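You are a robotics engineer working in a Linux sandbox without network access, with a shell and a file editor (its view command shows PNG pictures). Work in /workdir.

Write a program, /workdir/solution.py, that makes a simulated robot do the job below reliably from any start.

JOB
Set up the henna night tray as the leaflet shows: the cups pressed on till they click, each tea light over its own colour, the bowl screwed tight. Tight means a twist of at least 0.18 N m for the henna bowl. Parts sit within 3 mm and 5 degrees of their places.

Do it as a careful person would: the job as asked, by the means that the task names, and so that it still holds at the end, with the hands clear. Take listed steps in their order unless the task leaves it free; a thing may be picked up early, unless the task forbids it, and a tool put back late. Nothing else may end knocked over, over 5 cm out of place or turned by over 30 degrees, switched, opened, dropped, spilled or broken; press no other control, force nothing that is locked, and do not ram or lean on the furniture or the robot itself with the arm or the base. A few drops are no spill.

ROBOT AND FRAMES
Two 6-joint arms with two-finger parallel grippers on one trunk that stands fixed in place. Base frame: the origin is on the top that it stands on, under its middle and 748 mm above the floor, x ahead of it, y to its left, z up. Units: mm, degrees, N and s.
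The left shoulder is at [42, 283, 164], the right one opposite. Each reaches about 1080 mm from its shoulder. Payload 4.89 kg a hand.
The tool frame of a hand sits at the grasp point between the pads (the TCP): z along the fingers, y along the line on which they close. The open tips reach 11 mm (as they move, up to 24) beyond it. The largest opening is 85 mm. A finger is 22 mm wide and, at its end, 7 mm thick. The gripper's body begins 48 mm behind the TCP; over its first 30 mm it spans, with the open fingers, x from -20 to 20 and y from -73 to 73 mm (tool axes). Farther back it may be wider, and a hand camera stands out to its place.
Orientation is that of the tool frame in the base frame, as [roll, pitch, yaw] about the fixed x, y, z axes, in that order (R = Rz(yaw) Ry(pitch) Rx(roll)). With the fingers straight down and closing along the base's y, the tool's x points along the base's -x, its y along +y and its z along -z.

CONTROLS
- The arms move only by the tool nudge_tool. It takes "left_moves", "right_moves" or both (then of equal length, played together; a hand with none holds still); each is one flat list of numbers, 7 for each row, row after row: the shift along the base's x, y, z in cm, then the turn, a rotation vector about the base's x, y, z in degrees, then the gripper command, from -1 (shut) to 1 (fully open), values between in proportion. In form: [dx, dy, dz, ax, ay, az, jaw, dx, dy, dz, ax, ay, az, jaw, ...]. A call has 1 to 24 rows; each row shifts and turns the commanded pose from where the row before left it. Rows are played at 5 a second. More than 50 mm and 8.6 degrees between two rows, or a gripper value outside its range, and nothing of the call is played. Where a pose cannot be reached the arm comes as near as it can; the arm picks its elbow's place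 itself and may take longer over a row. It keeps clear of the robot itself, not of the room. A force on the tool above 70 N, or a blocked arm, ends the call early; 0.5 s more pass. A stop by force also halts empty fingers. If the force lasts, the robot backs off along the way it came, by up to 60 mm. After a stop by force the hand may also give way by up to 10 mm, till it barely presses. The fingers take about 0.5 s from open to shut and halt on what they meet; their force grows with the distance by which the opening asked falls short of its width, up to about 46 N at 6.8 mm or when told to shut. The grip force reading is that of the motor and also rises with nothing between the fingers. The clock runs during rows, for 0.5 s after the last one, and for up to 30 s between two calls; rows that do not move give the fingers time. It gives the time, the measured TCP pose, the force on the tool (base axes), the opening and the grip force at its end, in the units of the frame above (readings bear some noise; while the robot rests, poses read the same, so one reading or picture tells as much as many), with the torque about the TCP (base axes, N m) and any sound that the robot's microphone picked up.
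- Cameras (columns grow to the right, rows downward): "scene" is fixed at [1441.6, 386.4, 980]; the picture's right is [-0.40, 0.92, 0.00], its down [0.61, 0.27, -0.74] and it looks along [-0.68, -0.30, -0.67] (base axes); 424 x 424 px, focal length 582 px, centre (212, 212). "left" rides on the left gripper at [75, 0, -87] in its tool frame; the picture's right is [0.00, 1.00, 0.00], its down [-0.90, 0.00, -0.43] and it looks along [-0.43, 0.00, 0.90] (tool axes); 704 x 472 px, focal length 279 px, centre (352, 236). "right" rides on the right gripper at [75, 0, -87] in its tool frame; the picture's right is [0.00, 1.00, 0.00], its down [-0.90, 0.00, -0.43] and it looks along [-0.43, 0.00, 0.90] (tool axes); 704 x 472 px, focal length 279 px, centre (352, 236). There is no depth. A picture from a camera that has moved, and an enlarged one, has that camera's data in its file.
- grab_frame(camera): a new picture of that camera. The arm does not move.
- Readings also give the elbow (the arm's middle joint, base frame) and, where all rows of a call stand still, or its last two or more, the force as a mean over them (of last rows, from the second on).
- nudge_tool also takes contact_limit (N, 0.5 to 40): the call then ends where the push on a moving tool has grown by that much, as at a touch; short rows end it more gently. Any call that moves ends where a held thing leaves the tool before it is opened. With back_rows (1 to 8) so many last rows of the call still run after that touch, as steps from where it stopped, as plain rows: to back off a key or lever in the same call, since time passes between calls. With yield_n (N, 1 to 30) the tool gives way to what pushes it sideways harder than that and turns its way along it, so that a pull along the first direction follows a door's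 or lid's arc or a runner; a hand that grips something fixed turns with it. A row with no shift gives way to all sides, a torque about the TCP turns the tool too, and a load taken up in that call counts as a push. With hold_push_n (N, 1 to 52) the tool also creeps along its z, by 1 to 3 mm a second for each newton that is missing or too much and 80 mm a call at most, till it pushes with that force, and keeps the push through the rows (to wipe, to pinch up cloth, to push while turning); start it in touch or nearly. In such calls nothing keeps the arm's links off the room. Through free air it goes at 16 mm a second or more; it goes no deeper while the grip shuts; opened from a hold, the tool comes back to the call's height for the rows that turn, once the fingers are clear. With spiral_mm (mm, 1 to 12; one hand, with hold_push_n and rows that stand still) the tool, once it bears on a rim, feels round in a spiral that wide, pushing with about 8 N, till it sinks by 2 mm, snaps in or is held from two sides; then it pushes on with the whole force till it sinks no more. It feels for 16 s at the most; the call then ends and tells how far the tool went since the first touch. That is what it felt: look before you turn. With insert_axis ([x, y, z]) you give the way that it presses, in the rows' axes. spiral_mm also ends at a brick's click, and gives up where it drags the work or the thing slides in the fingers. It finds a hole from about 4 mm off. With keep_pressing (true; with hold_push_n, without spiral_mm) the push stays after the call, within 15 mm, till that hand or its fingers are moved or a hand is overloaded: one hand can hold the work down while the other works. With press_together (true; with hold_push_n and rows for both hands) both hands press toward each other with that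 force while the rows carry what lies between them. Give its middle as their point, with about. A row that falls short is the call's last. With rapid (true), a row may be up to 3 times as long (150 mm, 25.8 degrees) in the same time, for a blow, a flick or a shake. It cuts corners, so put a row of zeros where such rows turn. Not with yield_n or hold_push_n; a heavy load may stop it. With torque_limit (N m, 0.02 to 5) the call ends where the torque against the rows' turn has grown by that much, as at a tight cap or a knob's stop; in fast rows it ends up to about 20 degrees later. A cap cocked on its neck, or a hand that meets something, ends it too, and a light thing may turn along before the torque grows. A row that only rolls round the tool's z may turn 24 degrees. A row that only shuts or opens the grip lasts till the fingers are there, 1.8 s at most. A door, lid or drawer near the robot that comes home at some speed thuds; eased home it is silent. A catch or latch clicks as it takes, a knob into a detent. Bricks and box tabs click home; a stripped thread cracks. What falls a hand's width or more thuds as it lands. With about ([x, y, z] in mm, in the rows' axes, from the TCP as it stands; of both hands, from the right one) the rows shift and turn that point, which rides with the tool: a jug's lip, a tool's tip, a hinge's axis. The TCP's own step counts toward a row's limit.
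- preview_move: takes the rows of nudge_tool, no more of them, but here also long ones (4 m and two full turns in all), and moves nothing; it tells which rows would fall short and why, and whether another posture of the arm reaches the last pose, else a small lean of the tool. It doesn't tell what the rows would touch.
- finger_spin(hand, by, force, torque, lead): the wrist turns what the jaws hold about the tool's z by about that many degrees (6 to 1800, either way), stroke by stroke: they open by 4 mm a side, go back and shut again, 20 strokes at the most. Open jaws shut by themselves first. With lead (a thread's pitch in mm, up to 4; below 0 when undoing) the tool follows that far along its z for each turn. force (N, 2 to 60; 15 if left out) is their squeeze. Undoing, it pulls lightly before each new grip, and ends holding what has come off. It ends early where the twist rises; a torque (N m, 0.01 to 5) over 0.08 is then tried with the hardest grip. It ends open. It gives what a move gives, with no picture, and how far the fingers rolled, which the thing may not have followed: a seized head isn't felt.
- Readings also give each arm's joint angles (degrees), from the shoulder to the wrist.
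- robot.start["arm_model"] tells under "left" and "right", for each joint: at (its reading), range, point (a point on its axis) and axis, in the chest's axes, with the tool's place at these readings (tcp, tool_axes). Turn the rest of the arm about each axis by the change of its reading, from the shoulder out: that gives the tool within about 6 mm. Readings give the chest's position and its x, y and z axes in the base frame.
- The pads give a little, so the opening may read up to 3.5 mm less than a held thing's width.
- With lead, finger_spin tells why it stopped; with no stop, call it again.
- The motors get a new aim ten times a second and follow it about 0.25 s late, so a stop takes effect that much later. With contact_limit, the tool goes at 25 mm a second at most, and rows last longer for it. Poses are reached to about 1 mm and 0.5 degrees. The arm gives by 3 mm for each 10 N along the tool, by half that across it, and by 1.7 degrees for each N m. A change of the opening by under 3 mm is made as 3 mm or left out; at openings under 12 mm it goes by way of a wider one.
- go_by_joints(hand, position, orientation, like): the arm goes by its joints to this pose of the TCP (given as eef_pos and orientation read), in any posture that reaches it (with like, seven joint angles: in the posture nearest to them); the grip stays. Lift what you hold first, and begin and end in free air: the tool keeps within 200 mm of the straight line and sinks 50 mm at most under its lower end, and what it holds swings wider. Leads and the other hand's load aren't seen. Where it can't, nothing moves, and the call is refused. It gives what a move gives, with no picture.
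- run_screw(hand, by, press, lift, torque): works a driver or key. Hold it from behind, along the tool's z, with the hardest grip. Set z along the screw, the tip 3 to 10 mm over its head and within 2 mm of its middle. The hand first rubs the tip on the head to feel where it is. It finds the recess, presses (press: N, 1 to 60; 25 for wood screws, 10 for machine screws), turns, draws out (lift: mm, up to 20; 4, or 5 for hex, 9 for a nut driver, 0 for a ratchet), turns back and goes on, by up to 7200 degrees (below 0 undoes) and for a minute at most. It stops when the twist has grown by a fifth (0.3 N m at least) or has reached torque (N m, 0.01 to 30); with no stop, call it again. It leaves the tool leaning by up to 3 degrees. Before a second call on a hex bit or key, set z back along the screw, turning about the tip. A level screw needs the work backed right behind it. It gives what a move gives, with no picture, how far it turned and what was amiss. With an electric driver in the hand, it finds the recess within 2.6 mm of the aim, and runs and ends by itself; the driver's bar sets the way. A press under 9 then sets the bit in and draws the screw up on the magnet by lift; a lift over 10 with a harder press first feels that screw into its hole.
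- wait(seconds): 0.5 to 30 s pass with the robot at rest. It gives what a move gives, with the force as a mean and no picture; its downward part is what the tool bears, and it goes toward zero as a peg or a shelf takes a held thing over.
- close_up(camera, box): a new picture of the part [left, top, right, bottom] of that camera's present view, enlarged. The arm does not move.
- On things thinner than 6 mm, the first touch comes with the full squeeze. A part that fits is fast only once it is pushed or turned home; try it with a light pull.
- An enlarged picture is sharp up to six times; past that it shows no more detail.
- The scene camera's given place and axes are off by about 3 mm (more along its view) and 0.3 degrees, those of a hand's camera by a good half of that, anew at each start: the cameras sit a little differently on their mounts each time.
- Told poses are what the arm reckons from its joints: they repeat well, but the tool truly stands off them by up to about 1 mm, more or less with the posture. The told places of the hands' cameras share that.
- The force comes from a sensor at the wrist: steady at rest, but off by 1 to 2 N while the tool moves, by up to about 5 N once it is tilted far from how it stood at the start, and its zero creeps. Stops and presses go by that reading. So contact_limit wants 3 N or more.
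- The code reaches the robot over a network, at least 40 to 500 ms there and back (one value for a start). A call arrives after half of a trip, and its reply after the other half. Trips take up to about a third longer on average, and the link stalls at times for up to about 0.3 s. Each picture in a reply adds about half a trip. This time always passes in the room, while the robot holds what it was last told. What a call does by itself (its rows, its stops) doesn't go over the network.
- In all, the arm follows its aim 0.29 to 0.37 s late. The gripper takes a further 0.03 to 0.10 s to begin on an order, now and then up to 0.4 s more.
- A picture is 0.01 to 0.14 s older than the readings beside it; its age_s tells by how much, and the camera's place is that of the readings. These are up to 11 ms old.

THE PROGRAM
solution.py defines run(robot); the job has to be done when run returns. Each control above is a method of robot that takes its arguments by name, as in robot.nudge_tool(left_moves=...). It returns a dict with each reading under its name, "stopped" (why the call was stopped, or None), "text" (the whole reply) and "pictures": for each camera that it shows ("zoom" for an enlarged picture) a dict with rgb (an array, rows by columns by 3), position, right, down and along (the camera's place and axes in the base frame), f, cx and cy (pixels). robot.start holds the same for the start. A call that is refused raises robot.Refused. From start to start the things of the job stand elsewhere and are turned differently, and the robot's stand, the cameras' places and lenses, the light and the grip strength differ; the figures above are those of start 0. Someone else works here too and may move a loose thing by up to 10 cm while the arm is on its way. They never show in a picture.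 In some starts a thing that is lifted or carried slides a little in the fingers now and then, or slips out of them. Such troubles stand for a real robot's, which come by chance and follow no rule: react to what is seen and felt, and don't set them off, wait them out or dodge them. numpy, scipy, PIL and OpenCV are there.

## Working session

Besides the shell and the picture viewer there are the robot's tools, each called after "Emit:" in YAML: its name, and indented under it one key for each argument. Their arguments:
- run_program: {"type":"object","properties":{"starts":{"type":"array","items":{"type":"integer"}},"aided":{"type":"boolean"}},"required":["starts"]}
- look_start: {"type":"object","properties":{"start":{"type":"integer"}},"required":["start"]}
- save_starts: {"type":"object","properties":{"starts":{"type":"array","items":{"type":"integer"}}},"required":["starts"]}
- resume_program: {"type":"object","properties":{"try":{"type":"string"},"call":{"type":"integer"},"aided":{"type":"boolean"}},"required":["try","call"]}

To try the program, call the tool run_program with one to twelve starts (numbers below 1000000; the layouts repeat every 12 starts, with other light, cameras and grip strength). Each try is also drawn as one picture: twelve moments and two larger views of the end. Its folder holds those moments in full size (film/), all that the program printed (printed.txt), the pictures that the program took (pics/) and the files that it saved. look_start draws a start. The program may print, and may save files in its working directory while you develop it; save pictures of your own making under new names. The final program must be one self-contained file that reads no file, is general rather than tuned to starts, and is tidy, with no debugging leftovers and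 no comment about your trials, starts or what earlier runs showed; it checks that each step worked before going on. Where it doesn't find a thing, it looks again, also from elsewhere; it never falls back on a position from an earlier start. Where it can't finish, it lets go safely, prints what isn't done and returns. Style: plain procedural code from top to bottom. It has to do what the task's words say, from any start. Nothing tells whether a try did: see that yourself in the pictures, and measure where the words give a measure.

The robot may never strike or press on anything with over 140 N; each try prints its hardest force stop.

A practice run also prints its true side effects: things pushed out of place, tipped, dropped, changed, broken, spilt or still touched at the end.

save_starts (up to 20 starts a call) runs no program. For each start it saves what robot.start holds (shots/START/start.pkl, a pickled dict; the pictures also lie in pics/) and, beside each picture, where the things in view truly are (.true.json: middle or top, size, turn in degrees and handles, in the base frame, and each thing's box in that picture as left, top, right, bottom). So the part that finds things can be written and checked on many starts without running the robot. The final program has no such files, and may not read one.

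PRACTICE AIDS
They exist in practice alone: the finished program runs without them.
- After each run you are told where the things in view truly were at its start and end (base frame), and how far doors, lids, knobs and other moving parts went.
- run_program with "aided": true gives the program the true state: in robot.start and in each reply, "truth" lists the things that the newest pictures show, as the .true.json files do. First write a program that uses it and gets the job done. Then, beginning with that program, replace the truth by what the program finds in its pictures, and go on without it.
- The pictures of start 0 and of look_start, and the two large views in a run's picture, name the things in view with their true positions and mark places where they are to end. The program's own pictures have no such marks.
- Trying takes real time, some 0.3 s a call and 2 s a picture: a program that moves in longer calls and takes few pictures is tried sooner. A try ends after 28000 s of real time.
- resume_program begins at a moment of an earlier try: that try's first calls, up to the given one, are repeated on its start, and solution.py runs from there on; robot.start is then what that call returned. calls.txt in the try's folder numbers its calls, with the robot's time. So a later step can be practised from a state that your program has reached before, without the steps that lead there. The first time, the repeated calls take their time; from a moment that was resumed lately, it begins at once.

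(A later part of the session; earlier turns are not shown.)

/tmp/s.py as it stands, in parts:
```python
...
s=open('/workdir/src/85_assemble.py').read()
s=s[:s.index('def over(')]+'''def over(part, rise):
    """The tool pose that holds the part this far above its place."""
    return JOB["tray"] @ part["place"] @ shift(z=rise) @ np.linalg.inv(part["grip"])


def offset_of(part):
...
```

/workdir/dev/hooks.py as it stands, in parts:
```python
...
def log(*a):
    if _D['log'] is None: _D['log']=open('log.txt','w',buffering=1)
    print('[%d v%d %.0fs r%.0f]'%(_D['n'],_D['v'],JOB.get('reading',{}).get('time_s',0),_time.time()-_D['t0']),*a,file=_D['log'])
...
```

Emit:
run_program:
  starts: [0,1,4,5,6,7,8,10,11,14,15,21]
  aided: true

```text
start 0: the program ran to its end; ended at 2066 s after 600 calls; force stops 0; side effects: none; picture: runs/024_start0/film.png
truly, at the start (base frame, mm): henna tray middle [359.0, 49.0, 39.0], turned 47.0 degrees; turned pillar middle [639.0, 291.0, 31.0], turned 47.0 degrees; cone carrier middle [612.0, 160.0, 9.0], turned 77.0 degrees; domed lid middle [350.0, -217.0, 19.0], turned -151.0 degrees; bridal henna cone middle [475.0, 232.0, 60.0], turned 47.0 degrees; tea light middle [209.0, -171.0, 8.0], turned 137.0 degrees; bridal henna cone middle [509.0, 269.0, 60.0], turned 47.0 degrees; tea light middle [226.0, -322.0, 8.0], turned 89.0 degrees; bridal henna cone middle [543.0, 305.0, 60.0], turned 47.0 degrees; tea light middle [307.0, -274.0, 8.0], turned 46.0 degrees; bridal henna cone middle [577.0, 342.0, 60.0], turned 47.0 degrees; tea light middle [298.0, -151.0, 8.0], turned -13.0 degrees; henna bowl middle [784.0, 204.0, 20.0], turned -88.0 degrees; candle cup middle [55.0, -197.0, 12.0], turned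 24.0 degrees; candle cup middle [131.0, -129.0, 12.0], turned -46.0 degrees; candle cup middle [168.0, -52.0, 12.0], turned -82.0 degrees
truly, at the end (base frame, mm): henna tray middle [356.0, 46.0, 39.0], turned 52.0 degrees; turned pillar middle [357.0, 46.0, 28.0], turned 46.0 degrees; cone carrier middle [356.0, 46.0, 68.0], turned 52.0 degrees; domed lid middle [356.0, 45.0, 130.0], turned -142.0 degrees; bridal henna cone middle [390.0, 87.0, 57.0], turned 24.0 degrees; tea light middle [343.0, 143.0, 21.0], turned -95.0 degrees; bridal henna cone middle [313.0, 75.0, 53.0], turned 90.0 degrees; tea light middle [454.0, 58.0, 21.0], turned 157.0 degrees; bridal henna cone middle [543.0, 305.0, 60.0], turned 47.0 degrees; tea light middle [368.0, -51.0, 21.0], turned 143.0 degrees; bridal henna cone middle [577.0, 342.0, 60.0], turned 47.0 degrees; tea light middle [258.0, 34.0, 21.0], turned 15.0 degrees; henna bowl middle [356.0, 46.0, 97.0], turned -104.0 degrees; candle cup middle [453.0, 58.0, 9.0], turned -30.0 degrees; candle cup middle [259.0, 34.0, 9.0], turned 117.0 degrees; candle cup middle [344.0, 143.0, 9.0], turned -91.0 degrees
Setback: dropped.
Setback: the cup is no longer where it was.
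Setback: dropped.
Setback: dropped.
Setback: dropped.
Setback: the light is no longer where it was.
Setback: the light cannot be set in this grip.
Setback: the light cannot be set in this grip.
Setback: dropped.
Setback: dropped.
Setback: dropped.
Setback: dropped.
Setback: dropped.
Setback: no clear way for the right hand.

start 1: the program ran to its end; ended at 1200 s after 418 calls; force stops 0; side effects: none; picture: runs/024_start1/film.png
truly, at the start (base frame, mm): henna tray middle [463.0, 58.0, 39.0], turned 89.0 degrees; turned pillar middle [493.0, 428.0, 31.0], turned 88.0 degrees; cone carrier middle [558.0, 310.0, 9.0], turned 118.0 degrees; domed lid middle [586.0, -155.0, 19.0], turned 89.0 degrees; bridal henna cone middle [407.0, 277.0, 60.0], turned 88.0 degrees; tea light middle [458.0, -232.0, 8.0], turned 89.0 degrees; bridal henna cone middle [409.0, 327.0, 60.0], turned 88.0 degrees; tea light middle [547.0, -346.0, 8.0], turned -152.0 degrees; bridal henna cone middle [411.0, 377.0, 60.0], turned 88.0 degrees; tea light middle [602.0, -237.0, 8.0], turned 154.0 degrees; bridal henna cone middle [413.0, 427.0, 60.0], turned 88.0 degrees; tea light middle [514.0, -175.0, 8.0], turned 174.0 degrees; henna bowl middle [603.0, 496.0, 15.0], turned 175.0 degrees; candle cup middle [379.0, -333.0, 12.0], turned -1.0 degrees; candle cup middle [365.0, -221.0, 12.0], turned 107.0 degrees; candle cup middle [283.0, -160.0, 4.0], turned 65.0 degrees
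truly, at the end (base frame, mm): henna tray middle [463.0, 58.0, 39.0], turned 89.0 degrees; turned pillar middle [462.0, 58.0, 28.0], turned 53.0 degrees; cone carrier middle [463.0, 58.0, 68.0], turned 89.0 degrees; domed lid middle [463.0, 58.0, 105.0], turned 117.0 degrees; bridal henna cone middle [460.0, 5.0, 57.0], turned 102.0 degrees; tea light middle [531.0, -12.0, 21.0], turned 134.0 degrees; bridal henna cone middle [455.0, 404.0, 8.0], turned -168.0 degrees; tea light middle [547.0, -346.0, 8.0], turned -152.0 degrees; bridal henna cone middle [411.0, 377.0, 60.0], turned 88.0 degrees; tea light middle [394.0, 128.0, 21.0], turned -162.0 degrees; bridal henna cone middle [413.0, 427.0, 60.0], turned 88.0 degrees; tea light middle [489.0, -37.0, 5.0], turned 74.0 degrees; henna bowl middle [603.0, 496.0, 15.0], turned 175.0 degrees; candle cup middle [393.0, -11.0, 9.0], turned 14.0 degrees; candle cup middle [531.0, -12.0, 9.0], turned -149.0 degrees; candle cup middle [394.0, 128.0, 9.0], turned 43.0 degrees
ot be taken where it lies.
Setback: the light cannot be taken where it lies.
Setback: the light cannot be taken where it lies.
Setback: the light cannot be taken where it lies.
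Setback: the light cannot be taken where it lies.
Setback: the light cannot be taken where it lies.
Setback: the light cannot be taken where it lies.
Setback: the light cannot be taken where it lies.
Setback: the light cannot be taken where it lies.
Setback: the light cannot be taken where it lies.
Setback: the light cannot be taken where it lies.
Setback: the light cannot be taken where it lies.
Setback: the light cannot be taken where it lies.
Setback: the light cannot be taken where it lies.
Setback: the light cannot be taken where it lies.
Setback: dropped.
Setback: no clear way for the left hand.
Setback: no clear way for the left hand.
Setback: no clear way for the left hand.
Setback: no clear way for the left hand.
Setback: no clear way for the left hand.
Setback: no clear way for the left hand.
Setback: no clear way for the left hand.
Setback: no clear way for the left hand.
Setback: no clear way for the left hand.
Setback: the lid is not seen to sit at its place.
Setback: the lid is no longer where it was.
Setback: dropped.
Setback: the cone cannot be taken where it lies.
Setback: the cone cannot be taken where it lies.
Setback: the cone cannot be taken where it lies.
Setback: the cone cannot be taken where it lies.
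Setback: the cone cannot be taken where it lies.
Setback: the cone cannot be taken where it lies.
Setback: the cone cannot be taken where it lies.
Setback: the cone cannot be taken where it lies.
Setback: the cone cannot be taken where it lies.
Setback: the cone cannot be taken where it lies.
Setback: the cone cannot be taken where it lies.
Setback: the cone cannot be taken where it lies.
Setback: the cone cannot be taken where it lies.
Setback: the cone cannot be taken where it lies.
Setback: the cone cannot be taken where it lies.
Setback: the cone cannot be taken where it lies.
Setback: the cone cannot be taken where it lies.
Setback: the cone cannot be taken where it lies.
Setback: the cone cannot be taken where it lies.
Setback: the cone cannot be taken where it lies.
Setback: the cone cannot be taken where it lies.
Setback: the cone cannot be taken where it lies.
Setback: the cone cannot be taken where it lies.
Setback: the cone cannot be taken where it lies.
Setback: the cone cannot be taken where it lies.
Setback: the cone cannot be taken where it lies.

start 4: the program ran to its end; ended at 614 s after 285 calls; force stops 0; side effects: none; picture: runs/024_start4/film.png
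truly, at the start (base frame, mm): henna tray middle [358.0, 28.0, 39.0], turned 47.0 degrees; turned pillar middle [612.0, 297.0, 31.0], turned 47.0 degrees; cone carrier middle [586.0, 165.0, 9.0], turned 77.0 degrees; domed lid middle [308.0, -208.0, 19.0], turned 49.0 degrees; bridal henna cone middle [448.0, 237.0, 60.0], turned 47.0 degrees; tea light middle [161.0, -183.0, 8.0], turned 49.0 degrees; bridal henna cone middle [482.0, 274.0, 60.0], turned 47.0 degrees; tea light middle [209.0, -346.0, 8.0], turned -115.0 degrees; bridal henna cone middle [516.0, 311.0, 60.0], turned 47.0 degrees; tea light middle [238.0, -250.0, 8.0], turned 49.0 degrees; bridal henna cone middle [550.0, 348.0, 60.0], turned 47.0 degrees; tea light middle [212.0, -125.0, 8.0], turned 49.0 degrees; henna bowl middle [763.0, 250.0, 15.0], turned -178.0 degrees; candle cup middle [30.0, -179.0, 12.0], turned -166.0 degrees; candle cup middle [115.0, -140.0, 12.0], turned 66.0 degrees; candle cup middle [137.0, -45.0, 12.0], turned 63.0 degrees
truly, at the end (base frame, mm): henna tray middle [359.0, 28.0, 39.0], turned 47.0 degrees; turned pillar middle [417.0, 202.0, 12.0], turned -84.0 degrees; cone carrier middle [586.0, 165.0, 9.0], turned 77.0 degrees; domed lid middle [308.0, -208.0, 19.0], turned 49.0 degrees; bridal henna cone middle [448.0, 237.0, 60.0], turned 47.0 degrees; tea light middle [354.0, 126.0, 21.0], turned 171.0 degrees; bridal henna cone middle [482.0, 274.0, 60.0], turned 47.0 degrees; tea light middle [456.0, 33.0, 21.0], turned -83.0 degrees; bridal henna cone middle [516.0, 311.0, 60.0], turned 47.0 degrees; tea light middle [363.0, -70.0, 21.0], turned 110.0 degrees; bridal henna cone middle [550.0, 348.0, 60.0], turned 47.0 degrees; tea light middle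 [261.0, 24.0, 21.0], turned -8.0 degrees; henna bowl middle [763.0, 250.0, 15.0], turned -178.0 degrees; candle cup middle [457.0, 32.0, 9.0], turned 137.0 degrees; candle cup middle [261.0, 24.0, 9.0], turned 64.0 degrees; candle cup middle [355.0, 126.0, 9.0], turned 155.0 degrees
Setback: dropped.
Setback: dropped.
Setback: dropped.
Setback: the pillar cannot be taken where it lies.
Setback: the pillar cannot be taken where it lies.
Setback: the pillar cannot be taken where it lies.
Setback: the pillar cannot be taken where it lies.
Setback: the pillar cannot be taken where it lies.
Setback: the pillar cannot be taken where it lies.
Setback: the pillar cannot be taken where it lies.
Setback: the pillar cannot be taken where it lies.
Not done: setting a pillar.
Not done: setting a carrier.
Not done: setting a bowl.
Not done: setting a lid.
Not done: setting a cone.
Not done: setting a cone.
Not done: setting a cone.
Not done: setting a cone.

start 5: the program ran to its end; ended at 1661 s after 583 calls; force stops 0; side effects: none; picture: runs/024_start5/film.png
truly, at the start (base frame, mm): henna tray middle [368.0, 48.0, 39.0], turned 39.0 degrees; turned pillar middle [677.0, 248.0, 31.0], turned 37.0 degrees; cone carrier middle [629.0, 122.0, 9.0], turned 67.0 degrees; domed lid middle [302.0, -186.0, 19.0], turned 138.0 degrees; bridal henna cone middle [506.0, 217.0, 60.0], turned 37.0 degrees; tea light middle [152.0, -136.0, 8.0], turned 67.0 degrees; bridal henna cone middle [545.0, 248.0, 60.0], turned 37.0 degrees; tea light middle [188.0, -301.0, 8.0], turned -90.0 degrees; bridal henna cone middle [585.0, 278.0, 60.0], turned 37.0 degrees; tea light middle [227.0, -226.0, 8.0], turned 35.0 degrees; bridal henna cone middle [625.0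, 308.0, 60.0], turned 37.0 degrees; tea light middle [240.0, -140.0, 8.0], turned -78.0 degrees; henna bowl middle [749.0, 146.0, 20.0], turned -53.0 degrees; candle cup middle [52.0, -146.0, 12.0], turned 53.0 degrees; candle cup middle [99.0, -93.0, 12.0], turned -51.0 degrees; candle cup middle [193.0, -36.0, 12.0], turned -72.0 degrees
truly, at the end (base frame, mm): henna tray middle [368.0, 47.0, 39.0], turned 39.0 degrees; turned pillar middle [368.0, 48.0, 28.0], turned 17.0 degrees; cone carrier middle [368.0, 47.0, 68.0], turned 39.0 degrees; domed lid middle [199.0, 28.0, 7.0], turned -116.0 degrees; bridal henna cone middle [409.0, 79.0, 57.0], turned -133.0 degrees; tea light middle [377.0, 144.0, 21.0], turned 47.0 degrees; bridal henna cone middle [334.0, 86.0, 57.0], turned -103.0 degrees; tea light middle [465.0, 38.0, 21.0], turned -95.0 degrees; bridal henna cone middle [328.0, 14.0, 57.0], turned 60.0 degrees; tea light middle [359.0, -50.0, 21.0], turned 157.0 degrees; bridal henna cone middle [608.0, 65.0, 7.0], turned 23.0 degrees; tea light middle [270.0, 57.0, 21.0], turned -129.0 degrees; henna bowl middle [368.0, 47.0, 97.0], turned -59.0 degrees; candle cup middle [358.0, -51.0, 9.0], turned -177.0 degrees; candle cup middle [270.0, 57.0, 9.0], turned -56.0 degrees; candle cup middle [377.0, 145.0, 9.0], turned -113.0 degrees
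Setback: the left hand did not arrive (stopped in row 4 (left hand): the held thing left the tool; the commanded pose is now the measured one).
Setback: dropped.
Setback: dropped.
Setback: dropped.
Setback: dropped.
Setback: the lid cannot be taken where it lies.
Setback: the lid cannot be taken where it lies.
Setback: the lid cannot be taken where it lies.
Setback: the lid cannot be taken where it lies.
Setback: the lid cannot be taken where it lies.
Setback: the lid cannot be taken where it lies.
Setback: the lid cannot be taken where it lies.
Setback: the lid cannot be taken where it lies.
Setback: dropped.
Setback: the cone is no longer where it was.
Setback: the cone is no longer where it was.
Setback: the cone is no longer where it was.
Setback: the cone is no longer where it was.
Setback: dropped.
Setback: dropped.
Setback: the cone is no longer where it was.
Setback: the cone is no longer where it was.
Setback: the cone is no longer where it was.
Setback: the cone is no longer where it was.
Setback: the cone is no longer where it was.
Setback: the cone is no longer where it was.

start 6: the program ran to its end; ended at 1238 s after 442 calls; force stops 0; side effects: none; picture: runs/024_start6/film.png
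truly, at the start (base frame, mm): henna tray middle [502.0, 59.0, 42.0], turned 97.0 degrees; turned pillar middle [468.0, 419.0, 34.0], turned 94.0 degrees; cone carrier middle [608.0, 304.0, 12.0], turned 178.0 degrees; domed lid middle [638.0, -137.0, 22.0], turned -145.0 degrees; bridal henna cone middle [399.0, 259.0, 63.0], turned 94.0 degrees; tea light middle [531.0, -235.0, 11.0], turned -20.0 degrees; bridal henna cone middle [395.0, 309.0, 63.0], turned 94.0 degrees; tea light middle [464.0, -237.0, 11.0], turned -59.0 degrees; bridal henna cone middle [392.0, 359.0, 63.0], turned 94.0 degrees; tea light middle [606.0, -234.0, 11.0], turned 94.0 degrees; bridal henna cone middle [389.0, 408.0, 63.0], turned 94.0 degrees; tea light middle [520.0, -168.0, 11.0], turned -49.0 degrees; henna bowl middle [311.0, 420.0, 17.0], turned 35.0 degrees; candle cup middle [431.0, -323.0, 15.0], turned 4.0 degrees; candle cup middle [392.0, -251.0, 15.0], turned -180.0 degrees; candle cup middle [366.0, -174.0, 11.0], turned -25.0 degrees
truly, at the end (base frame, mm): henna tray middle [502.0, 59.0, 42.0], turned 97.0 degrees; turned pillar middle [502.0, 58.0, 31.0], turned 56.0 degrees; cone carrier middle [502.0, 59.0, 71.0], turned 97.0 degrees; domed lid middle [411.0, -79.0, 9.0], turned -35.0 degrees; bridal henna cone middle [478.0, 136.0, 7.0], turned 147.0 degrees; tea light middle [424.0, 119.0, 24.0], turned -100.0 degrees; bridal henna cone middle [395.0, 309.0, 63.0], turned 94.0 degrees; tea light middle [442.0, -19.0, 24.0], turned -113.0 degrees; bridal henna cone middle [392.0, 359.0, 63.0], turned 94.0 degrees; tea light middle [579.0, -2.0, 24.0], turned -155.0 degrees; bridal henna cone middle [389.0, 409.0, 63.0], turned 94.0 degrees; tea light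 middle [563.0, 136.0, 24.0], turned -132.0 degrees; henna bowl middle [446.0, 274.0, 25.0], turned -92.0 degrees; candle cup middle [425.0, 119.0, 12.0], turned 56.0 degrees; candle cup middle [562.0, 136.0, 12.0], turned -83.0 degrees; candle cup middle [579.0, -2.0, 12.0], turned 56.0 degrees
 taken where it lies.
Setback: the bowl cannot be taken where it lies.
Setback: the bowl cannot be taken where it lies.
Setback: the bowl cannot be taken where it lies.
Setback: the bowl cannot be taken where it lies.
Setback: the bowl cannot be taken where it lies.
Setback: the bowl cannot be taken where it lies.
Setback: the bowl cannot be taken where it lies.
Setback: dropped.
Setback: the lid cannot be taken where it lies.
Setback: the lid cannot be taken where it lies.
Setback: the lid cannot be taken where it lies.
Setback: the lid cannot be taken where it lies.
Setback: the lid cannot be taken where it lies.
Setback: the lid cannot be taken where it lies.
Setback: the lid cannot be taken where it lies.
Setback: the lid cannot be taken where it lies.
Setback: dropped.
Setback: the cone cannot be taken where it lies.
Setback: the cone cannot be taken where it lies.
Setback: the cone cannot be taken where it lies.
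Setback: the cone cannot be taken where it lies.
Setback: the cone cannot be taken where it lies.
Setback: the cone cannot be taken where it lies.
Setback: the cone cannot be taken where it lies.
Setback: the cone cannot be taken where it lies.
Setback: the cone cannot be taken where it lies.
Setback: the cone cannot be taken where it lies.
Setback: the cone cannot be taken where it lies.
Setback: the cone cannot be taken where it lies.
Setback: the cone cannot be taken where it lies.
Setback: the cone cannot be taken where it lies.
Setback: the cone cannot be taken where it lies.
Setback: the cone cannot be taken where it lies.
Setback: the cone cannot be taken where it lies.
Setback: the cone cannot be taken where it lies.
Setback: the cone cannot be taken where it lies.
Setback: the cone cannot be taken where it lies.
Setback: the cone cannot be taken where it lies.
Setback: the cone cannot be taken where it lies.
Setback: the cone cannot be taken where it lies.
Setback: the cone cannot be taken where it lies.
Setback: the cone cannot be taken where it lies.
Setback: the cone cannot be taken where it lies.
Setback: the cone cannot be taken where it lies.
Setback: the cone cannot be taken where it lies.
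Setback: the cone cannot be taken where it lies.
Setback: the cone cannot be taken where it lies.
Setback: the cone cannot be taken where it lies.
Setback: the cone cannot be taken where it lies.
Setback: the cone cannot be taken where it lies.
Setback: the cone cannot be taken where it lies.
Setback: the cone cannot be taken where it lies.

start 7: the program ran to its end; ended at 1260 s after 495 calls; force stops 0; side effects: none; picture: runs/024_start7/film.png
truly, at the start (base frame, mm): henna tray middle [341.0, 43.0, 41.0], turned 48.0 degrees; turned pillar middle [603.0, 307.0, 33.0], turned 48.0 degrees; cone carrier middle [631.0, 148.0, 11.0], turned 159.0 degrees; domed lid middle [302.0, -182.0, 21.0], turned -114.0 degrees; bridal henna cone middle [440.0, 244.0, 62.0], turned 48.0 degrees; tea light middle [173.0, -229.0, 10.0], turned 150.0 degrees; bridal henna cone middle [474.0, 281.0, 62.0], turned 48.0 degrees; tea light middle [186.0, -362.0, 10.0], turned -58.0 degrees; bridal henna cone middle [507.0, 319.0, 62.0], turned 48.0 degrees; tea light middle [264.0, -257.0, 10.0], turned -160.0 degrees; bridal henna cone middle [540.0, 356.0, 62.0], turned 48.0 degrees; tea light middle [229.0, -146.0, 10.0], turned 23.0 degrees; henna bowl middle [697.0, 266.0, 22.0], turned 55.0 degrees; candle cup middle [49.0, -189.0, 14.0], turned -42.0 degrees; candle cup middle [68.0, -103.0, 14.0], turned 128.0 degrees; candle cup middle [124.0, -20.0, 11.0], turned -149.0 degrees
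truly, at the end (base frame, mm): henna tray middle [340.0, 42.0, 41.0], turned 47.0 degrees; turned pillar middle [340.0, 42.0, 30.0], turned 54.0 degrees; cone carrier middle [340.0, 42.0, 70.0], turned 137.0 degrees; domed lid middle [341.0, 42.0, 132.0], turned -98.0 degrees; bridal henna cone middle [376.0, 81.0, 59.0], turned -115.0 degrees; tea light middle [337.0, 140.0, 23.0], turned -101.0 degrees; bridal henna cone middle [304.0, 77.0, 59.0], turned -40.0 degrees; tea light middle [438.0, 45.0, 23.0], turned 4.0 degrees; bridal henna cone middle [377.0, 6.0, 59.0], turned 76.0 degrees; tea light middle [343.0, -56.0, 23.0], turned -54.0 degrees; bridal henna cone middle [542.0, 356.0, 62.0], turned 48.0 degrees; tea light middle [242.0, 39.0, 23.0], turned -35.0 degrees; henna bowl middle [340.0, 42.0, 99.0], turned 43.0 degrees; candle cup middle [343.0, -56.0, 11.0], turned -30.0 degrees; candle cup middle [242.0, 39.0, 11.0], turned 130.0 degrees; candle cup middle [337.0, 140.0, 11.0], turned 60.0 degrees
Setback: dropped.
Setback: dropped.
Setback: dropped.
Setback: dropped.
Setback: dropped.
Setback: the cone is no longer where it was.
Setback: the cone is no longer where it was.

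start 8: the program ran to its end; ended at 615 s after 263 calls; force stops 0; side effects: none; picture: runs/024_start8/film.png
truly, at the start (base frame, mm): henna tray middle [351.0, 1.0, 40.0], turned 44.0 degrees; turned pillar middle [643.0, 247.0, 32.0], turned 40.0 degrees; cone carrier middle [552.0, 121.0, 10.0], turned -142.0 degrees; domed lid middle [242.0, -195.0, 20.0], turned -52.0 degrees; bridal henna cone middle [472.0, 209.0, 61.0], turned 40.0 degrees; tea light middle [130.0, -207.0, 9.0], turned 166.0 degrees; bridal henna cone middle [511.0, 241.0, 61.0], turned 40.0 degrees; tea light middle [167.0, -388.0, 9.0], turned -20.0 degrees; bridal henna cone middle [549.0, 273.0, 61.0], turned 40.0 degrees; tea light middle [186.0, -264.0, 9.0], turned -113.0 degrees; bridal henna cone middle [588.0, 305.0, 61.0], turned 40.0 degrees; tea light middle [202.0, -144.0, 9.0], turned 43.0 degrees; henna bowl middle [734.0, 180.0, 21.0], turned -162.0 degrees; candle cup middle [6.0, -188.0, 13.0], turned -13.0 degrees; candle cup middle [91.0, -141.0, 13.0], turned -47.0 degrees; candle cup middle [148.0, -87.0, 13.0], turned -47.0 degrees
truly, at the end (base frame, mm): henna tray middle [351.0, 0.0, 40.0], turned 44.0 degrees; turned pillar middle [547.0, 179.0, 18.0], turned 122.0 degrees; cone carrier middle [552.0, 121.0, 10.0], turned -142.0 degrees; domed lid middle [242.0, -195.0, 20.0], turned -52.0 degrees; bridal henna cone middle [472.0, 209.0, 61.0], turned 40.0 degrees; tea light middle [354.0, 98.0, 22.0], turned 25.0 degrees; bridal henna cone middle [511.0, 241.0, 61.0], turned 40.0 degrees; tea light middle [449.0, -1.0, 22.0], turned 25.0 degrees; bridal henna cone middle [549.0, 273.0, 61.0], turned 40.0 degrees; tea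 light middle [348.0, -98.0, 22.0], turned -10.0 degrees; bridal henna cone middle [588.0, 305.0, 61.0], turned 40.0 degrees; tea light middle [253.0, 3.0, 22.0], turned -18.0 degrees; henna bowl middle [734.0, 180.0, 21.0], turned -162.0 degrees; candle cup middle [449.0, -2.0, 10.0], turned -59.0 degrees; candle cup middle [253.0, 3.0, 10.0], turned -99.0 degrees; candle cup middle [353.0, 98.0, 10.0], turned -48.0 degrees
Setback: dropped.
Setback: dropped.
Setback: dropped.
Setback: the pillar cannot be taken where it lies.
Setback: the pillar cannot be taken where it lies.
Setback: the pillar cannot be taken where it lies.
Setback: the pillar cannot be taken where it lies.
Setback: the pillar cannot be taken where it lies.
Setback: the pillar cannot be taken where it lies.
Setback: the pillar cannot be taken where it lies.
Setback: the pillar cannot be taken where it lies.
Not done: setting a pillar.
Not done: setting a carrier.
Not done: setting a bowl.
Not done: setting a lid.
Not done: setting a cone.
Not done: setting a cone.
Not done: setting a cone.
Not done: setting a cone.

start 10: the program ran to its end; ended at 1233 s after 426 calls; force stops 0; side effects: none; picture: runs/024_start10/film.png
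truly, at the start (base frame, mm): henna tray middle [531.0, -22.0, 45.0], turned 86.0 degrees; turned pillar middle [544.0, 341.0, 37.0], turned 86.0 degrees; cone carrier middle [605.0, 221.0, 15.0], turned 116.0 degrees; domed lid middle [604.0, -216.0, 25.0], turned 78.0 degrees; bridal henna cone middle [452.0, 192.0, 66.0], turned 86.0 degrees; tea light middle [504.0, -306.0, 14.0], turned -128.0 degrees; bridal henna cone middle [456.0, 242.0, 66.0], turned 86.0 degrees; tea light middle [597.0, -413.0, 14.0], turned 26.0 degrees; bridal henna cone middle [460.0, 292.0, 66.0], turned 86.0 degrees; tea light middle [627.0, -333.0, 14.0], turned -57.0 degrees; bridal henna cone middle [464.0, 342.0, 66.0], turned 86.0 degrees; tea light middle [522.0, -224.0, 14.0], turned 29.0 degrees; henna bowl middle [714.0, 388.0, 21.0], turned -43.0 degrees; candle cup middle [402.0, -388.0, 18.0], turned -4.0 degrees; candle cup middle [408.0, -311.0, 18.0], turned -4.0 degrees; candle cup middle [354.0, -233.0, 14.0], turned -163.0 degrees
truly, at the end (base frame, mm): henna tray middle [530.0, -20.0, 45.0], turned 87.0 degrees; turned pillar middle [529.0, -21.0, 34.0], turned 38.0 degrees; cone carrier middle [530.0, -21.0, 74.0], turned 88.0 degrees; domed lid middle [530.0, -20.0, 136.0], turned 103.0 degrees; bridal henna cone middle [532.0, 32.0, 63.0], turned -68.0 degrees; tea light middle [463.0, 52.0, 27.0], turned -86.0 degrees; bridal henna cone middle [477.0, 107.0, 24.0], turned -11.0 degrees; tea light middle [603.0, 46.0, 27.0], turned 128.0 degrees; bridal henna cone middle [460.0, 292.0, 66.0], turned 86.0 degrees; tea light middle [596.0, -93.0, 27.0], turned -50.0 degrees; bridal henna cone middle [464.0, 342.0, 66.0], turned 86.0 degrees; tea light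 middle [457.0, -87.0, 27.0], turned -37.0 degrees; henna bowl middle [530.0, -20.0, 103.0], turned -142.0 degrees; candle cup middle [602.0, 46.0, 15.0], turned -76.0 degrees; candle cup middle [463.0, 52.0, 15.0], turned -7.0 degrees; candle cup middle [457.0, -87.0, 15.0], turned 18.0 degrees
Setback: dropped.
Setback: dropped.
Setback: dropped.
Setback: dropped.
Setback: dropped.
Setback: dropped.
Setback: the cone cannot be taken where it lies.
Setback: the cone cannot be taken where it lies.
Setback: the cone cannot be taken where it lies.
Setback: the cone cannot be taken where it lies.
Setback: the cone cannot be taken where it lies.
Setback: the cone cannot be taken where it lies.
Setback: the cone cannot be taken where it lies.
Setback: the cone cannot be taken where it lies.
Setback: the cone cannot be taken where it lies.
Setback: the cone cannot be taken where it lies.
Setback: the cone cannot be taken where it lies.
Setback: the cone cannot be taken where it lies.
Setback: the cone cannot be taken where it lies.
Setback: the cone cannot be taken where it lies.
Setback: the cone cannot be taken where it lies.
Setback: the cone cannot be taken where it lies.
Setback: the cone cannot be taken where it lies.
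Setback: the cone cannot be taken where it lies.

start 11: the program ran to its end; ended at 2386 s after 764 calls; force stops 0; side effects: none; picture: runs/024_start11/film.png
truly, at the start (base frame, mm): henna tray middle [351.0, -63.0, 44.0], turned 134.0 degrees; turned pillar middle [74.0, 191.0, 36.0], turned 138.0 degrees; cone carrier middle [206.0, 167.0, 14.0], turned 168.0 degrees; domed lid middle [589.0, -89.0, 24.0], turned -129.0 degrees; bridal henna cone middle [136.0, 28.0, 65.0], turned 138.0 degrees; tea light middle [575.0, -254.0, 13.0], turned -14.0 degrees; bridal henna cone middle [99.0, 62.0, 65.0], turned 138.0 degrees; tea light middle [735.0, -223.0, 13.0], turned 46.0 degrees; bridal henna cone middle [61.0, 95.0, 65.0], turned 138.0 degrees; tea light middle [637.0, -155.0, 13.0], turned -112.0 degrees; bridal henna cone middle [24.0, 128.0, 65.0], turned 138.0 degrees; tea light middle [491.0, -185.0, 13.0], turned -40.0 degrees; henna bowl middle [160.0, 281.0, 25.0], turned 48.0 degrees; candle cup middle [575.0, -390.0, 17.0], turned 25.0 degrees; candle cup middle [500.0, -320.0, 17.0], turned 123.0 degrees; candle cup middle [408.0, -294.0, 14.0], turned 7.0 degrees
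truly, at the end (base frame, mm): henna tray middle [348.0, -63.0, 44.0], turned 131.0 degrees; turned pillar middle [348.0, -64.0, 33.0], turned 93.0 degrees; cone carrier middle [348.0, -64.0, 73.0], turned 131.0 degrees; domed lid middle [589.0, -89.0, 24.0], turned -129.0 degrees; bridal henna cone middle [136.0, 28.0, 65.0], turned 138.0 degrees; tea light middle [249.0, -57.0, 17.0], turned -139.0 degrees; bridal henna cone middle [99.0, 62.0, 65.0], turned 138.0 degrees; tea light middle [341.0, -175.0, 14.0], turned 44.0 degrees; bridal henna cone middle [61.0, 95.0, 65.0], turned 138.0 degrees; tea light middle [446.0, -69.0, 26.0], turned -176.0 degrees; bridal henna cone middle [24.0, 128.0, 65.0], turned 138.0 degrees; tea light middle [355.0, 35.0, 17.0], turned 19.0 degrees; henna bowl middle [348.0, -63.0, 102.0], turned -32.0 degrees; candle cup middle [575.0, -390.0, 17.0], turned 25.0 degrees; candle cup middle [490.0, -131.0, 16.0], turned 79.0 degrees; candle cup middle [446.0, -70.0, 14.0], turned 169.0 degrees
Setback: dropped.
Setback: the light is not seen to sit at its place.
Setback: the light is not seen to sit at its place.
Setback: the light is not seen to sit at its place.
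Setback: the light is not seen to sit at its place.
Setback: the light is no longer where it was.
Setback: the light is not seen to sit at its place.
Setback: the light is no longer where it was.
Setback: the light is not seen to sit at its place.
Setback: the light is not seen to sit at its place.
Setback: the light is not seen to sit at its place.
Setback: the light is not seen to sit at its place.
Setback: the light is not seen to sit at its place.
Setback: the light is not seen to sit at its place.
Setback: the light is not seen to sit at its place.
Setback: the light is not seen to sit at its place.
Setback: the light is not seen to sit at its place.
Setback: the light is not seen to sit at its place.
Setback: dropped.

start 14: the program ran to its end; ended at 1209 s after 464 calls; force stops 0; side effects: none; picture: runs/024_start14/film.png
truly, at the start (base frame, mm): henna tray middle [362.0, -28.0, 39.0], turned 139.0 degrees; turned pillar middle [103.0, 259.0, 31.0], turned -47.0 degrees; cone carrier middle [222.0, 206.0, 9.0], turned 170.0 degrees; domed lid middle [571.0, -87.0, 19.0], turned -96.0 degrees; bridal henna cone middle [157.0, 66.0, 60.0], turned 140.0 degrees; tea light middle [589.0, -202.0, 8.0], turned 140.0 degrees; bridal henna cone middle [118.0, 98.0, 60.0], turned 140.0 degrees; tea light middle [744.0, -190.0, 8.0], turned 38.0 degrees; bridal henna cone middle [80.0, 130.0, 60.0], turned 140.0 degrees; tea light middle [673.0, -72.0, 8.0], turned -33.0 degrees; bridal henna cone middle [42.0, 162.0, 60.0], turned 140.0 degrees; tea light middle [529.0, -153.0, 8.0], turned 140.0 degrees; henna bowl middle [173.0, 319.0, 20.0], turned 50.0 degrees; candle cup middle [617.0, -351.0, 12.0], turned 127.0 degrees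; candle cup middle [539.0, -262.0, 12.0], turned 50.0 degrees; candle cup middle [479.0, -213.0, 12.0], turned 50.0 degrees
truly, at the end (base frame, mm): henna tray middle [360.0, -30.0, 39.0], turned 138.0 degrees; turned pillar middle [359.0, -31.0, 28.0], turned 41.0 degrees; cone carrier middle [360.0, -30.0, 68.0], turned 138.0 degrees; domed lid middle [360.0, -30.0, 130.0], turned -77.0 degrees; bridal henna cone middle [400.0, -65.0, 57.0], turned 158.0 degrees; tea light middle [262.0, -35.0, 21.0], turned -96.0 degrees; bridal henna cone middle [395.0, 7.0, 57.0], turned -111.0 degrees; tea light middle [365.0, -129.0, 21.0], turned 86.0 degrees; bridal henna cone middle [321.0, 5.0, 57.0], turned 138.0 degrees; tea light middle [457.0, -25.0, 21.0], turned 61.0 degrees; bridal henna cone middle [108.0, 115.0, 57.0], turned 81.0 degrees; tea light middle [354.0, 68.0, 21.0], turned 114.0 degrees; henna bowl middle [360.0, -30.0, 97.0], turned -2.0 degrees; candle cup middle [365.0, -128.0, 9.0], turned 71.0 degrees; candle cup middle [354.0, 68.0, 9.0], turned 99.0 degrees; candle cup middle [457.0, -25.0, 9.0], turned 53.0 degrees
Setback: dropped.
Setback: dropped.
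Setback: dropped.
Setback: dropped.
Setback: dropped.

start 15: the program ran to its end; ended at 1733 s after 755 calls; force stops 0; side effects: none; picture: runs/024_start15/film.png
truly, at the start (base frame, mm): henna tray middle [484.0, 24.0, 40.0], turned 90.0 degrees; turned pillar middle [479.0, 399.0, 32.0], turned 88.0 degrees; cone carrier middle [545.0, 281.0, 10.0], turned 118.0 degrees; domed lid middle [583.0, -172.0, 20.0], turned -76.0 degrees; bridal henna cone middle [394.0, 247.0, 61.0], turned 88.0 degrees; tea light middle [535.0, -251.0, 9.0], turned -89.0 degrees; bridal henna cone middle [396.0, 297.0, 61.0], turned 88.0 degrees; tea light middle [603.0, -357.0, 9.0], turned 46.0 degrees; bridal henna cone middle [397.0, 347.0, 61.0], turned 88.0 degrees; tea light middle [592.0, -280.0, 9.0], turned -33.0 degrees; bridal henna cone middle [399.0, 397.0, 61.0], turned 88.0 degrees; tea light middle [459.0, -182.0, 9.0], turned 88.0 degrees; henna bowl middle [604.0, 389.0, 21.0], turned -2.0 degrees; candle cup middle [376.0, -335.0, 13.0], turned -2.0 degrees; candle cup middle [364.0, -259.0, 13.0], turned -120.0 degrees; candle cup middle [341.0, -183.0, 13.0], turned 84.0 degrees
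truly, at the end (base frame, mm): henna tray middle [483.0, 24.0, 40.0], turned 90.0 degrees; turned pillar middle [483.0, 24.0, 29.0], turned 38.0 degrees; cone carrier middle [482.0, 24.0, 69.0], turned 90.0 degrees; domed lid middle [483.0, 20.0, 135.0], turned -52.0 degrees; bridal henna cone middle [435.0, 143.0, 16.0], turned 15.0 degrees; tea light middle [553.0, -45.0, 23.0], turned -108.0 degrees; bridal henna cone middle [396.0, 297.0, 61.0], turned 88.0 degrees; tea light middle [424.0, -45.0, 11.0], turned 108.0 degrees; bridal henna cone middle [397.0, 347.0, 61.0], turned 88.0 degrees; tea light middle [412.0, 93.0, 13.0], turned 3.0 degrees; bridal henna cone middle [399.0, 397.0, 61.0], turned 88.0 degrees; tea light middle [552.0, 95.0, 23.0], turned 89.0 degrees; henna bowl middle [483.0, 24.0, 98.0], turned -76.0 degrees; candle cup middle [347.0, -98.0, 5.0], turned 78.0 degrees; candle cup middle [552.0, 94.0, 11.0], turned -135.0 degrees; candle cup middle [552.0, -45.0, 11.0], turned 153.0 degrees
it lies.
Setback: the cone cannot be taken where it lies.
Setback: the cone cannot be taken where it lies.
Setback: the cone cannot be taken where it lies.
Setback: the cone cannot be taken where it lies.
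Setback: the cone cannot be taken where it lies.
Setback: the cone cannot be taken where it lies.
Setback: the cone cannot be taken where it lies.
Setback: the cone cannot be taken where it lies.
Setback: the cone cannot be taken where it lies.
Setback: the cone cannot be taken where it lies.
Setback: the cone cannot be taken where it lies.
Setback: the cone cannot be taken where it lies.
Setback: the cone cannot be taken where it lies.
Setback: the cone cannot be taken where it lies.
Setback: the cone cannot be taken where it lies.
Setback: the cone cannot be taken where it lies.
Setback: the cone cannot be taken where it lies.
Setback: the cone cannot be taken where it lies.
Setback: the cone cannot be taken where it lies.
Setback: the cone cannot be taken where it lies.
Setback: the cone cannot be taken where it lies.
Setback: the cone cannot be taken where it lies.
Setback: the cone cannot be taken where it lies.
Setback: the cone cannot be taken where it lies.
Setback: the cone cannot be taken where it lies.
Setback: the cone cannot be taken where it lies.
Setback: the cone cannot be taken where it lies.
Setback: the cone cannot be taken where it lies.
Setback: the cone cannot be taken where it lies.
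Setback: the cone cannot be taken where it lies.
Setback: the cone cannot be taken where it lies.
Setback: the cone cannot be taken where it lies.
Setback: the cone cannot be taken where it lies.
Setback: the cone cannot be taken where it lies.
Setback: no clear way for the right hand.
Setback: no clear way for the right hand.
Setback: no clear way for the right hand.
Setback: no clear way for the right hand.
Setback: no clear way for the right hand.
Setback: no clear way for the right hand.
Setback: no clear way for the right hand.
Setback: no clear way for the right hand.
Setback: no clear way for the right hand.
Not done: putting the leaflet back.
Setback: no clear way for the right hand.
Setback: no clear way for the right hand.
Setback: no clear way for the right hand.
Setback: no clear way for the right hand.
Setback: no clear way for the right hand.
Setback: no clear way for the right hand.
Setback: no clear way for the right hand.
Setback: no clear way for the right hand.
Setback: no clear way for the right hand.
Not done: parking the right arm.

start 21: the program ran to its end; ended at 1438 s after 499 calls; force stops 0; side effects: none; picture: runs/024_start21/film.png
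truly, at the start (base frame, mm): henna tray middle [384.0, 23.0, 45.0], turned 44.0 degrees; turned pillar middle [653.0, 253.0, 37.0], turned 67.0 degrees; cone carrier middle [618.0, 122.0, 15.0], turned -29.0 degrees; domed lid middle [292.0, -212.0, 25.0], turned 36.0 degrees; bridal henna cone middle [467.0, 239.0, 66.0], turned 45.0 degrees; tea light middle [176.0, -169.0, 14.0], turned 3.0 degrees; bridal henna cone middle [502.0, 274.0, 66.0], turned 45.0 degrees; tea light middle [121.0, -308.0, 14.0], turned 139.0 degrees; bridal henna cone middle [538.0, 309.0, 66.0], turned 45.0 degrees; tea light middle [209.0, -218.0, 14.0], turned 119.0 degrees; bridal henna cone middle [573.0, 344.0, 66.0], turned 45.0 degrees; tea light middle [280.0, -134.0, 14.0], turned -70.0 degrees; henna bowl middle [747.0, 188.0, 26.0], turned 51.0 degrees; candle cup middle [45.0, -139.0, 18.0], turned -54.0 degrees; candle cup middle [108.0, -93.0, 18.0], turned -54.0 degrees; candle cup middle [165.0, -19.0, 18.0], turned -50.0 degrees
truly, at the end (base frame, mm): henna tray middle [382.0, 24.0, 45.0], turned 43.0 degrees; turned pillar middle [382.0, 24.0, 34.0], turned 34.0 degrees; cone carrier middle [382.0, 24.0, 74.0], turned -47.0 degrees; domed lid middle [383.0, 24.0, 136.0], turned 61.0 degrees; bridal henna cone middle [422.0, 60.0, 63.0], turned -138.0 degrees; tea light middle [386.0, 122.0, 27.0], turned 62.0 degrees; bridal henna cone middle [348.0, 61.0, 63.0], turned 102.0 degrees; tea light middle [480.0, 20.0, 27.0], turned 77.0 degrees; bridal henna cone middle [312.0, -77.0, 27.0], turned -70.0 degrees; tea light middle [379.0, -75.0, 27.0], turned -138.0 degrees; bridal henna cone middle [573.0, 344.0, 66.0], turned 45.0 degrees; tea light middle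 [285.0, 28.0, 27.0], turned -132.0 degrees; henna bowl middle [382.0, 24.0, 103.0], turned -3.0 degrees; candle cup middle [480.0, 20.0, 15.0], turned -44.0 degrees; candle cup middle [284.0, 28.0, 15.0], turned -134.0 degrees; candle cup middle [386.0, 122.0, 15.0], turned 14.0 degrees
Setback: the cup is no longer where it was.
Setback: dropped.
Setback: dropped.
Setback: no good grip on the light was found.
Setback: dropped.
Setback: dropped.
Setback: dropped.
```

```bash
cd /workdir && cat > dr <<'EOF'
#!/usr/bin/env python3
import sys,glob,re,collections
tot=collections.Counter()
for d in sorted(glob.glob('/workdir/runs/%03d_start*'%int(sys.argv[1])),key=lambda s:int(s.split('start')[1])):
    cur=None
    def out(ok):
        global cur
        if cur:
            tot[cur['k'],ok]+=1
            if not ok or len(sys.argv)>2: print(d.split('_')[-1][5:],cur['at'],cur['k'],cur['p'],'ok' if ok else 'FAIL','%ds'%(t-cur['t']),cur.get('seen',''),dict(cur['e']) or '')
        cur=None
    for l in open(d+'/log.txt'):
        m=re.match(r'\[(\d+) v(\d+) (\d+)s',l)
        if not m: continue
        t=int(m[3])
        if '!! DROP' in l:
            k=re.search(r'DROP (\w+) \[(.*?)\]',l); cur=dict(k=k[1],p=[round(float(x)) for x in k[2].split(',')],at='c%s/v%s'%(m[1],m[2]),t=t,e=collections.Counter())
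        elif cur and 'CHECKPOINT' in l: out(True)
        elif 'STEP FAILED' in l: out(False)
        elif cur and '!!' in l: cur['e'][re.sub(r".*\('(the \w+ )?","",l.strip())[:18]]+=1
        elif cur and ('choose_grasp' in l or 'make_room' in l) and 'seen' not in cur:
            k=re.search(r'loose \[(.*?)\] t([\d.]+)',l); cur['seen']='%s t%.0f'%([round(float(x)) for x in k[1].split(',')],float(k[2]))
print(sorted(tot.items()))
EOF
chmod +x dr; ./dr 24 all | sed 's/, /,/g'
```

```text
0 c46/v21 cup [187,-30,50] ok 48s [168,-57,1] t0 {"dropped')": 1}
0 c89/v34 cup [260,45,20] ok 53s [260,45,-1] t0 {"dropped')": 1}
0 c184/v55 light [269,-4,52] ok 37s [289,-38,1] t0 {"dropped')": 1}
0 c231/v70 light [396,-47,67] ok 80s [341,-150,-6] t0 {"dropped')": 1,'is no longer where': 1,'cannot be set in t': 2}
0 c284/v86 pillar [607,288,26] ok 68s [633,291,1] t0 {"dropped')": 1}
0 c323/v97 carrier [612,160,116] ok 43s [611,160,0] t0 {"dropped')": 1}
0 c351/v106 bowl [731,200,41] ok 191s [781,204,1] t0 {"dropped')": 1}
0 c408/v119 lid [355,-12,147] ok 36s [265,-194,3] t6 {"dropped')": 1}
0 c450/v132 cone [314,78,92] FAIL 144s  {"dropped')": 1,"step time') Traceb": 1}
1 c166/v52 light [527,26,67] FAIL 18s [489,-38,-3] t0 {"dropped')": 1,'cannot be taken wh': 8}
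1 c226/v69 carrier [558,310,115] ok 43s [558,310,0] t0 {"dropped')": 1}
1 c389/v144 cone [430,270,93] FAIL 59s [465,346,1] t84 {"dropped')": 1,'cannot be taken wh': 8}
4 c64/v25 cup [171,-74,49] ok 41s [133,-118,0] t0 {"dropped')": 1}
4 c179/v52 light [254,-226,81] ok 28s [238,-253,0] t0 {"dropped')": 1}
4 c245/v71 pillar [428,104,116] FAIL 98s [388,210,6] t81 {"dropped')": 1,'cannot be taken wh': 8}
5 c176/v52 light [304,-124,81] ok 38s [277,-83,-8] t0 {"dropped')": 1}
5 c218/v65 pillar [678,248,115] ok 107s [764,248,8] t82 {"dropped')": 1}
5 c262/v76 carrier [546,99,115] ok 42s [606,116,0] t0 {"dropped')": 1}
5 c325/v90 lid [367,47,147] FAIL 41s [208,39,19] t129 {"dropped')": 1,'cannot be taken wh': 8}
5 c360/v102 cone [335,87,79] ok 194s [336,86,-2] t1 {"dropped')": 1,'is no longer where': 4}
5 c432/v131 cone [327,14,104] ok 42s [326,15,-3] t3 {"dropped')": 1}
5 c461/v140 cone [572,184,95] FAIL 375s [593,229,4] t86 {"dropped')": 1,'is no longer where': 6,"step time') Traceb": 1}
6 c319/v119 pillar [471,390,117] ok 38s [468,420,3] t0 {"dropped')": 1}
6 c347/v128 carrier [573,223,119] ok 42s [594,272,3] t0 {"dropped')": 1}
6 c391/v141 bowl [465,303,163] FAIL 41s [456,261,15] t61 {"dropped')": 1,'cannot be taken wh': 8}
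6 c410/v149 lid [518,35,135] FAIL 42s [424,-83,21] t129 {"dropped')": 1,'cannot be taken wh': 8}
6 c431/v157 cone [426,228,121] FAIL 42s [508,181,3] t85 {"dropped')": 1,'cannot be taken wh': 8}
7 c100/v33 cup [284,-83,51] ok 49s [240,-103,1] t0 {"dropped')": 1}
7 c165/v48 light [213,-138,113] ok 38s [210,-188,2] t0 {"dropped')": 1}
7 c249/v71 pillar [563,301,26] ok 68s [579,303,2] t0 {"dropped')": 1}
7 c288/v82 carrier [521,109,117] ok 42s [573,126,2] t0 {"dropped')": 1}
7 c416/v113 cone [486,285,170] FAIL 184s [619,241,3] t84 {"dropped')": 1,'is no longer where': 2,"step time') Traceb": 1}
8 c88/v32 cup [79,-250,26] ok 77s [87,-271,1] t0 {"dropped')": 1}
8 c157/v47 light [297,22,67] ok 57s [325,-9,-2] t0 {"dropped')": 1}
8 c255/v72 pillar [558,171,116] FAIL 24s [574,196,17] t88 {"dropped')": 1,'cannot be taken wh': 8}
10 c47/v21 cup [379,-178,56] ok 49s [408,-311,6] t0 {"dropped')": 1}
10 c135/v42 cup [606,29,58] ok 56s [624,-18,3] t0 {"dropped')": 1}
10 c202/v59 light [600,-133,88] ok 33s [608,-158,-2] t0 {"dropped')": 1}
10 c246/v72 pillar [531,-22,121] ok 40s [531,2,2] t0 {"dropped')": 1}
10 c320/v90 lid [593,-188,152] ok 29s [588,-211,7] t0 {"dropped')": 1}
10 c363/v103 cone [466,106,100] FAIL 171s  {"dropped')": 1,"step time') Traceb": 1}
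11 c81/v27 cup [447,-92,71] FAIL 444s  {"dropped')": 1,"step time') Traceb": 1}
11 c701/v277 carrier [283,47,120] ok 63s [258,84,7] t5 {"dropped')": 1}
14 c228/v64 pillar [274,69,115] ok 91s [315,151,8] t82 {"dropped')": 1}
14 c294/v81 bowl [165,266,115] ok 162s [166,265,0] t0 {"dropped')": 1}
14 c369/v99 cone [318,49,138] ok 36s [307,55,-3] t0 {"dropped')": 1}
14 c396/v108 cone [134,102,93] ok 35s [84,125,0] t1 {"dropped')": 1}
14 c423/v117 cone [111,106,94] FAIL 154s  {"dropped')": 1,"step time') Traceb": 1}
15 c48/v21 cup [356,-174,51] ok 41s [341,-183,1] t0 {"dropped')": 1}
15 c104/v34 cup [402,-49,50] FAIL 22s [346,-98,17] t180 {"dropped')": 1,'cannot be taken wh': 8}
15 c120/v39 light [553,-45,67] ok 85s [515,-125,-7] t0 {"dropped')": 1,'is no longer where': 3}
15 c625/v205 lid [483,25,133] FAIL 296s  {"dropped')": 1,"step time') Traceb": 1}
15 c727/v260 cone [438,111,155] FAIL 185s [412,198,23] t97 {"dropped')": 1,'cannot be taken wh': 8}
21 c114/v37 cup [130,-139,70] ok 97s [76,-127,17] t56 {"dropped')": 1}
21 c165/v51 light [189,-148,71] ok 34s [190,-175,6] t0 {"dropped')": 1}
21 c294/v84 carrier [508,75,121] ok 39s [560,96,6] t0 {"dropped')": 1}
21 c365/v102 lid [383,23,153] ok 36s [380,-1,123] t1 {"dropped')": 1}
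21 c424/v119 cone [344,-12,189] FAIL 151s  {"dropped')": 1,"step time') Traceb": 1}
[(('bowl',False),1),(('bowl',True),2),(('carrier',True),7),(('cone',False),9),(('cone',True),4),(('cup',False),2),(('cup',True),9),(('lid',False),3),(('lid',True),3),(('light',False),1),(('light',True),9),(('pillar',False),2),(('pillar',True),6)]
```

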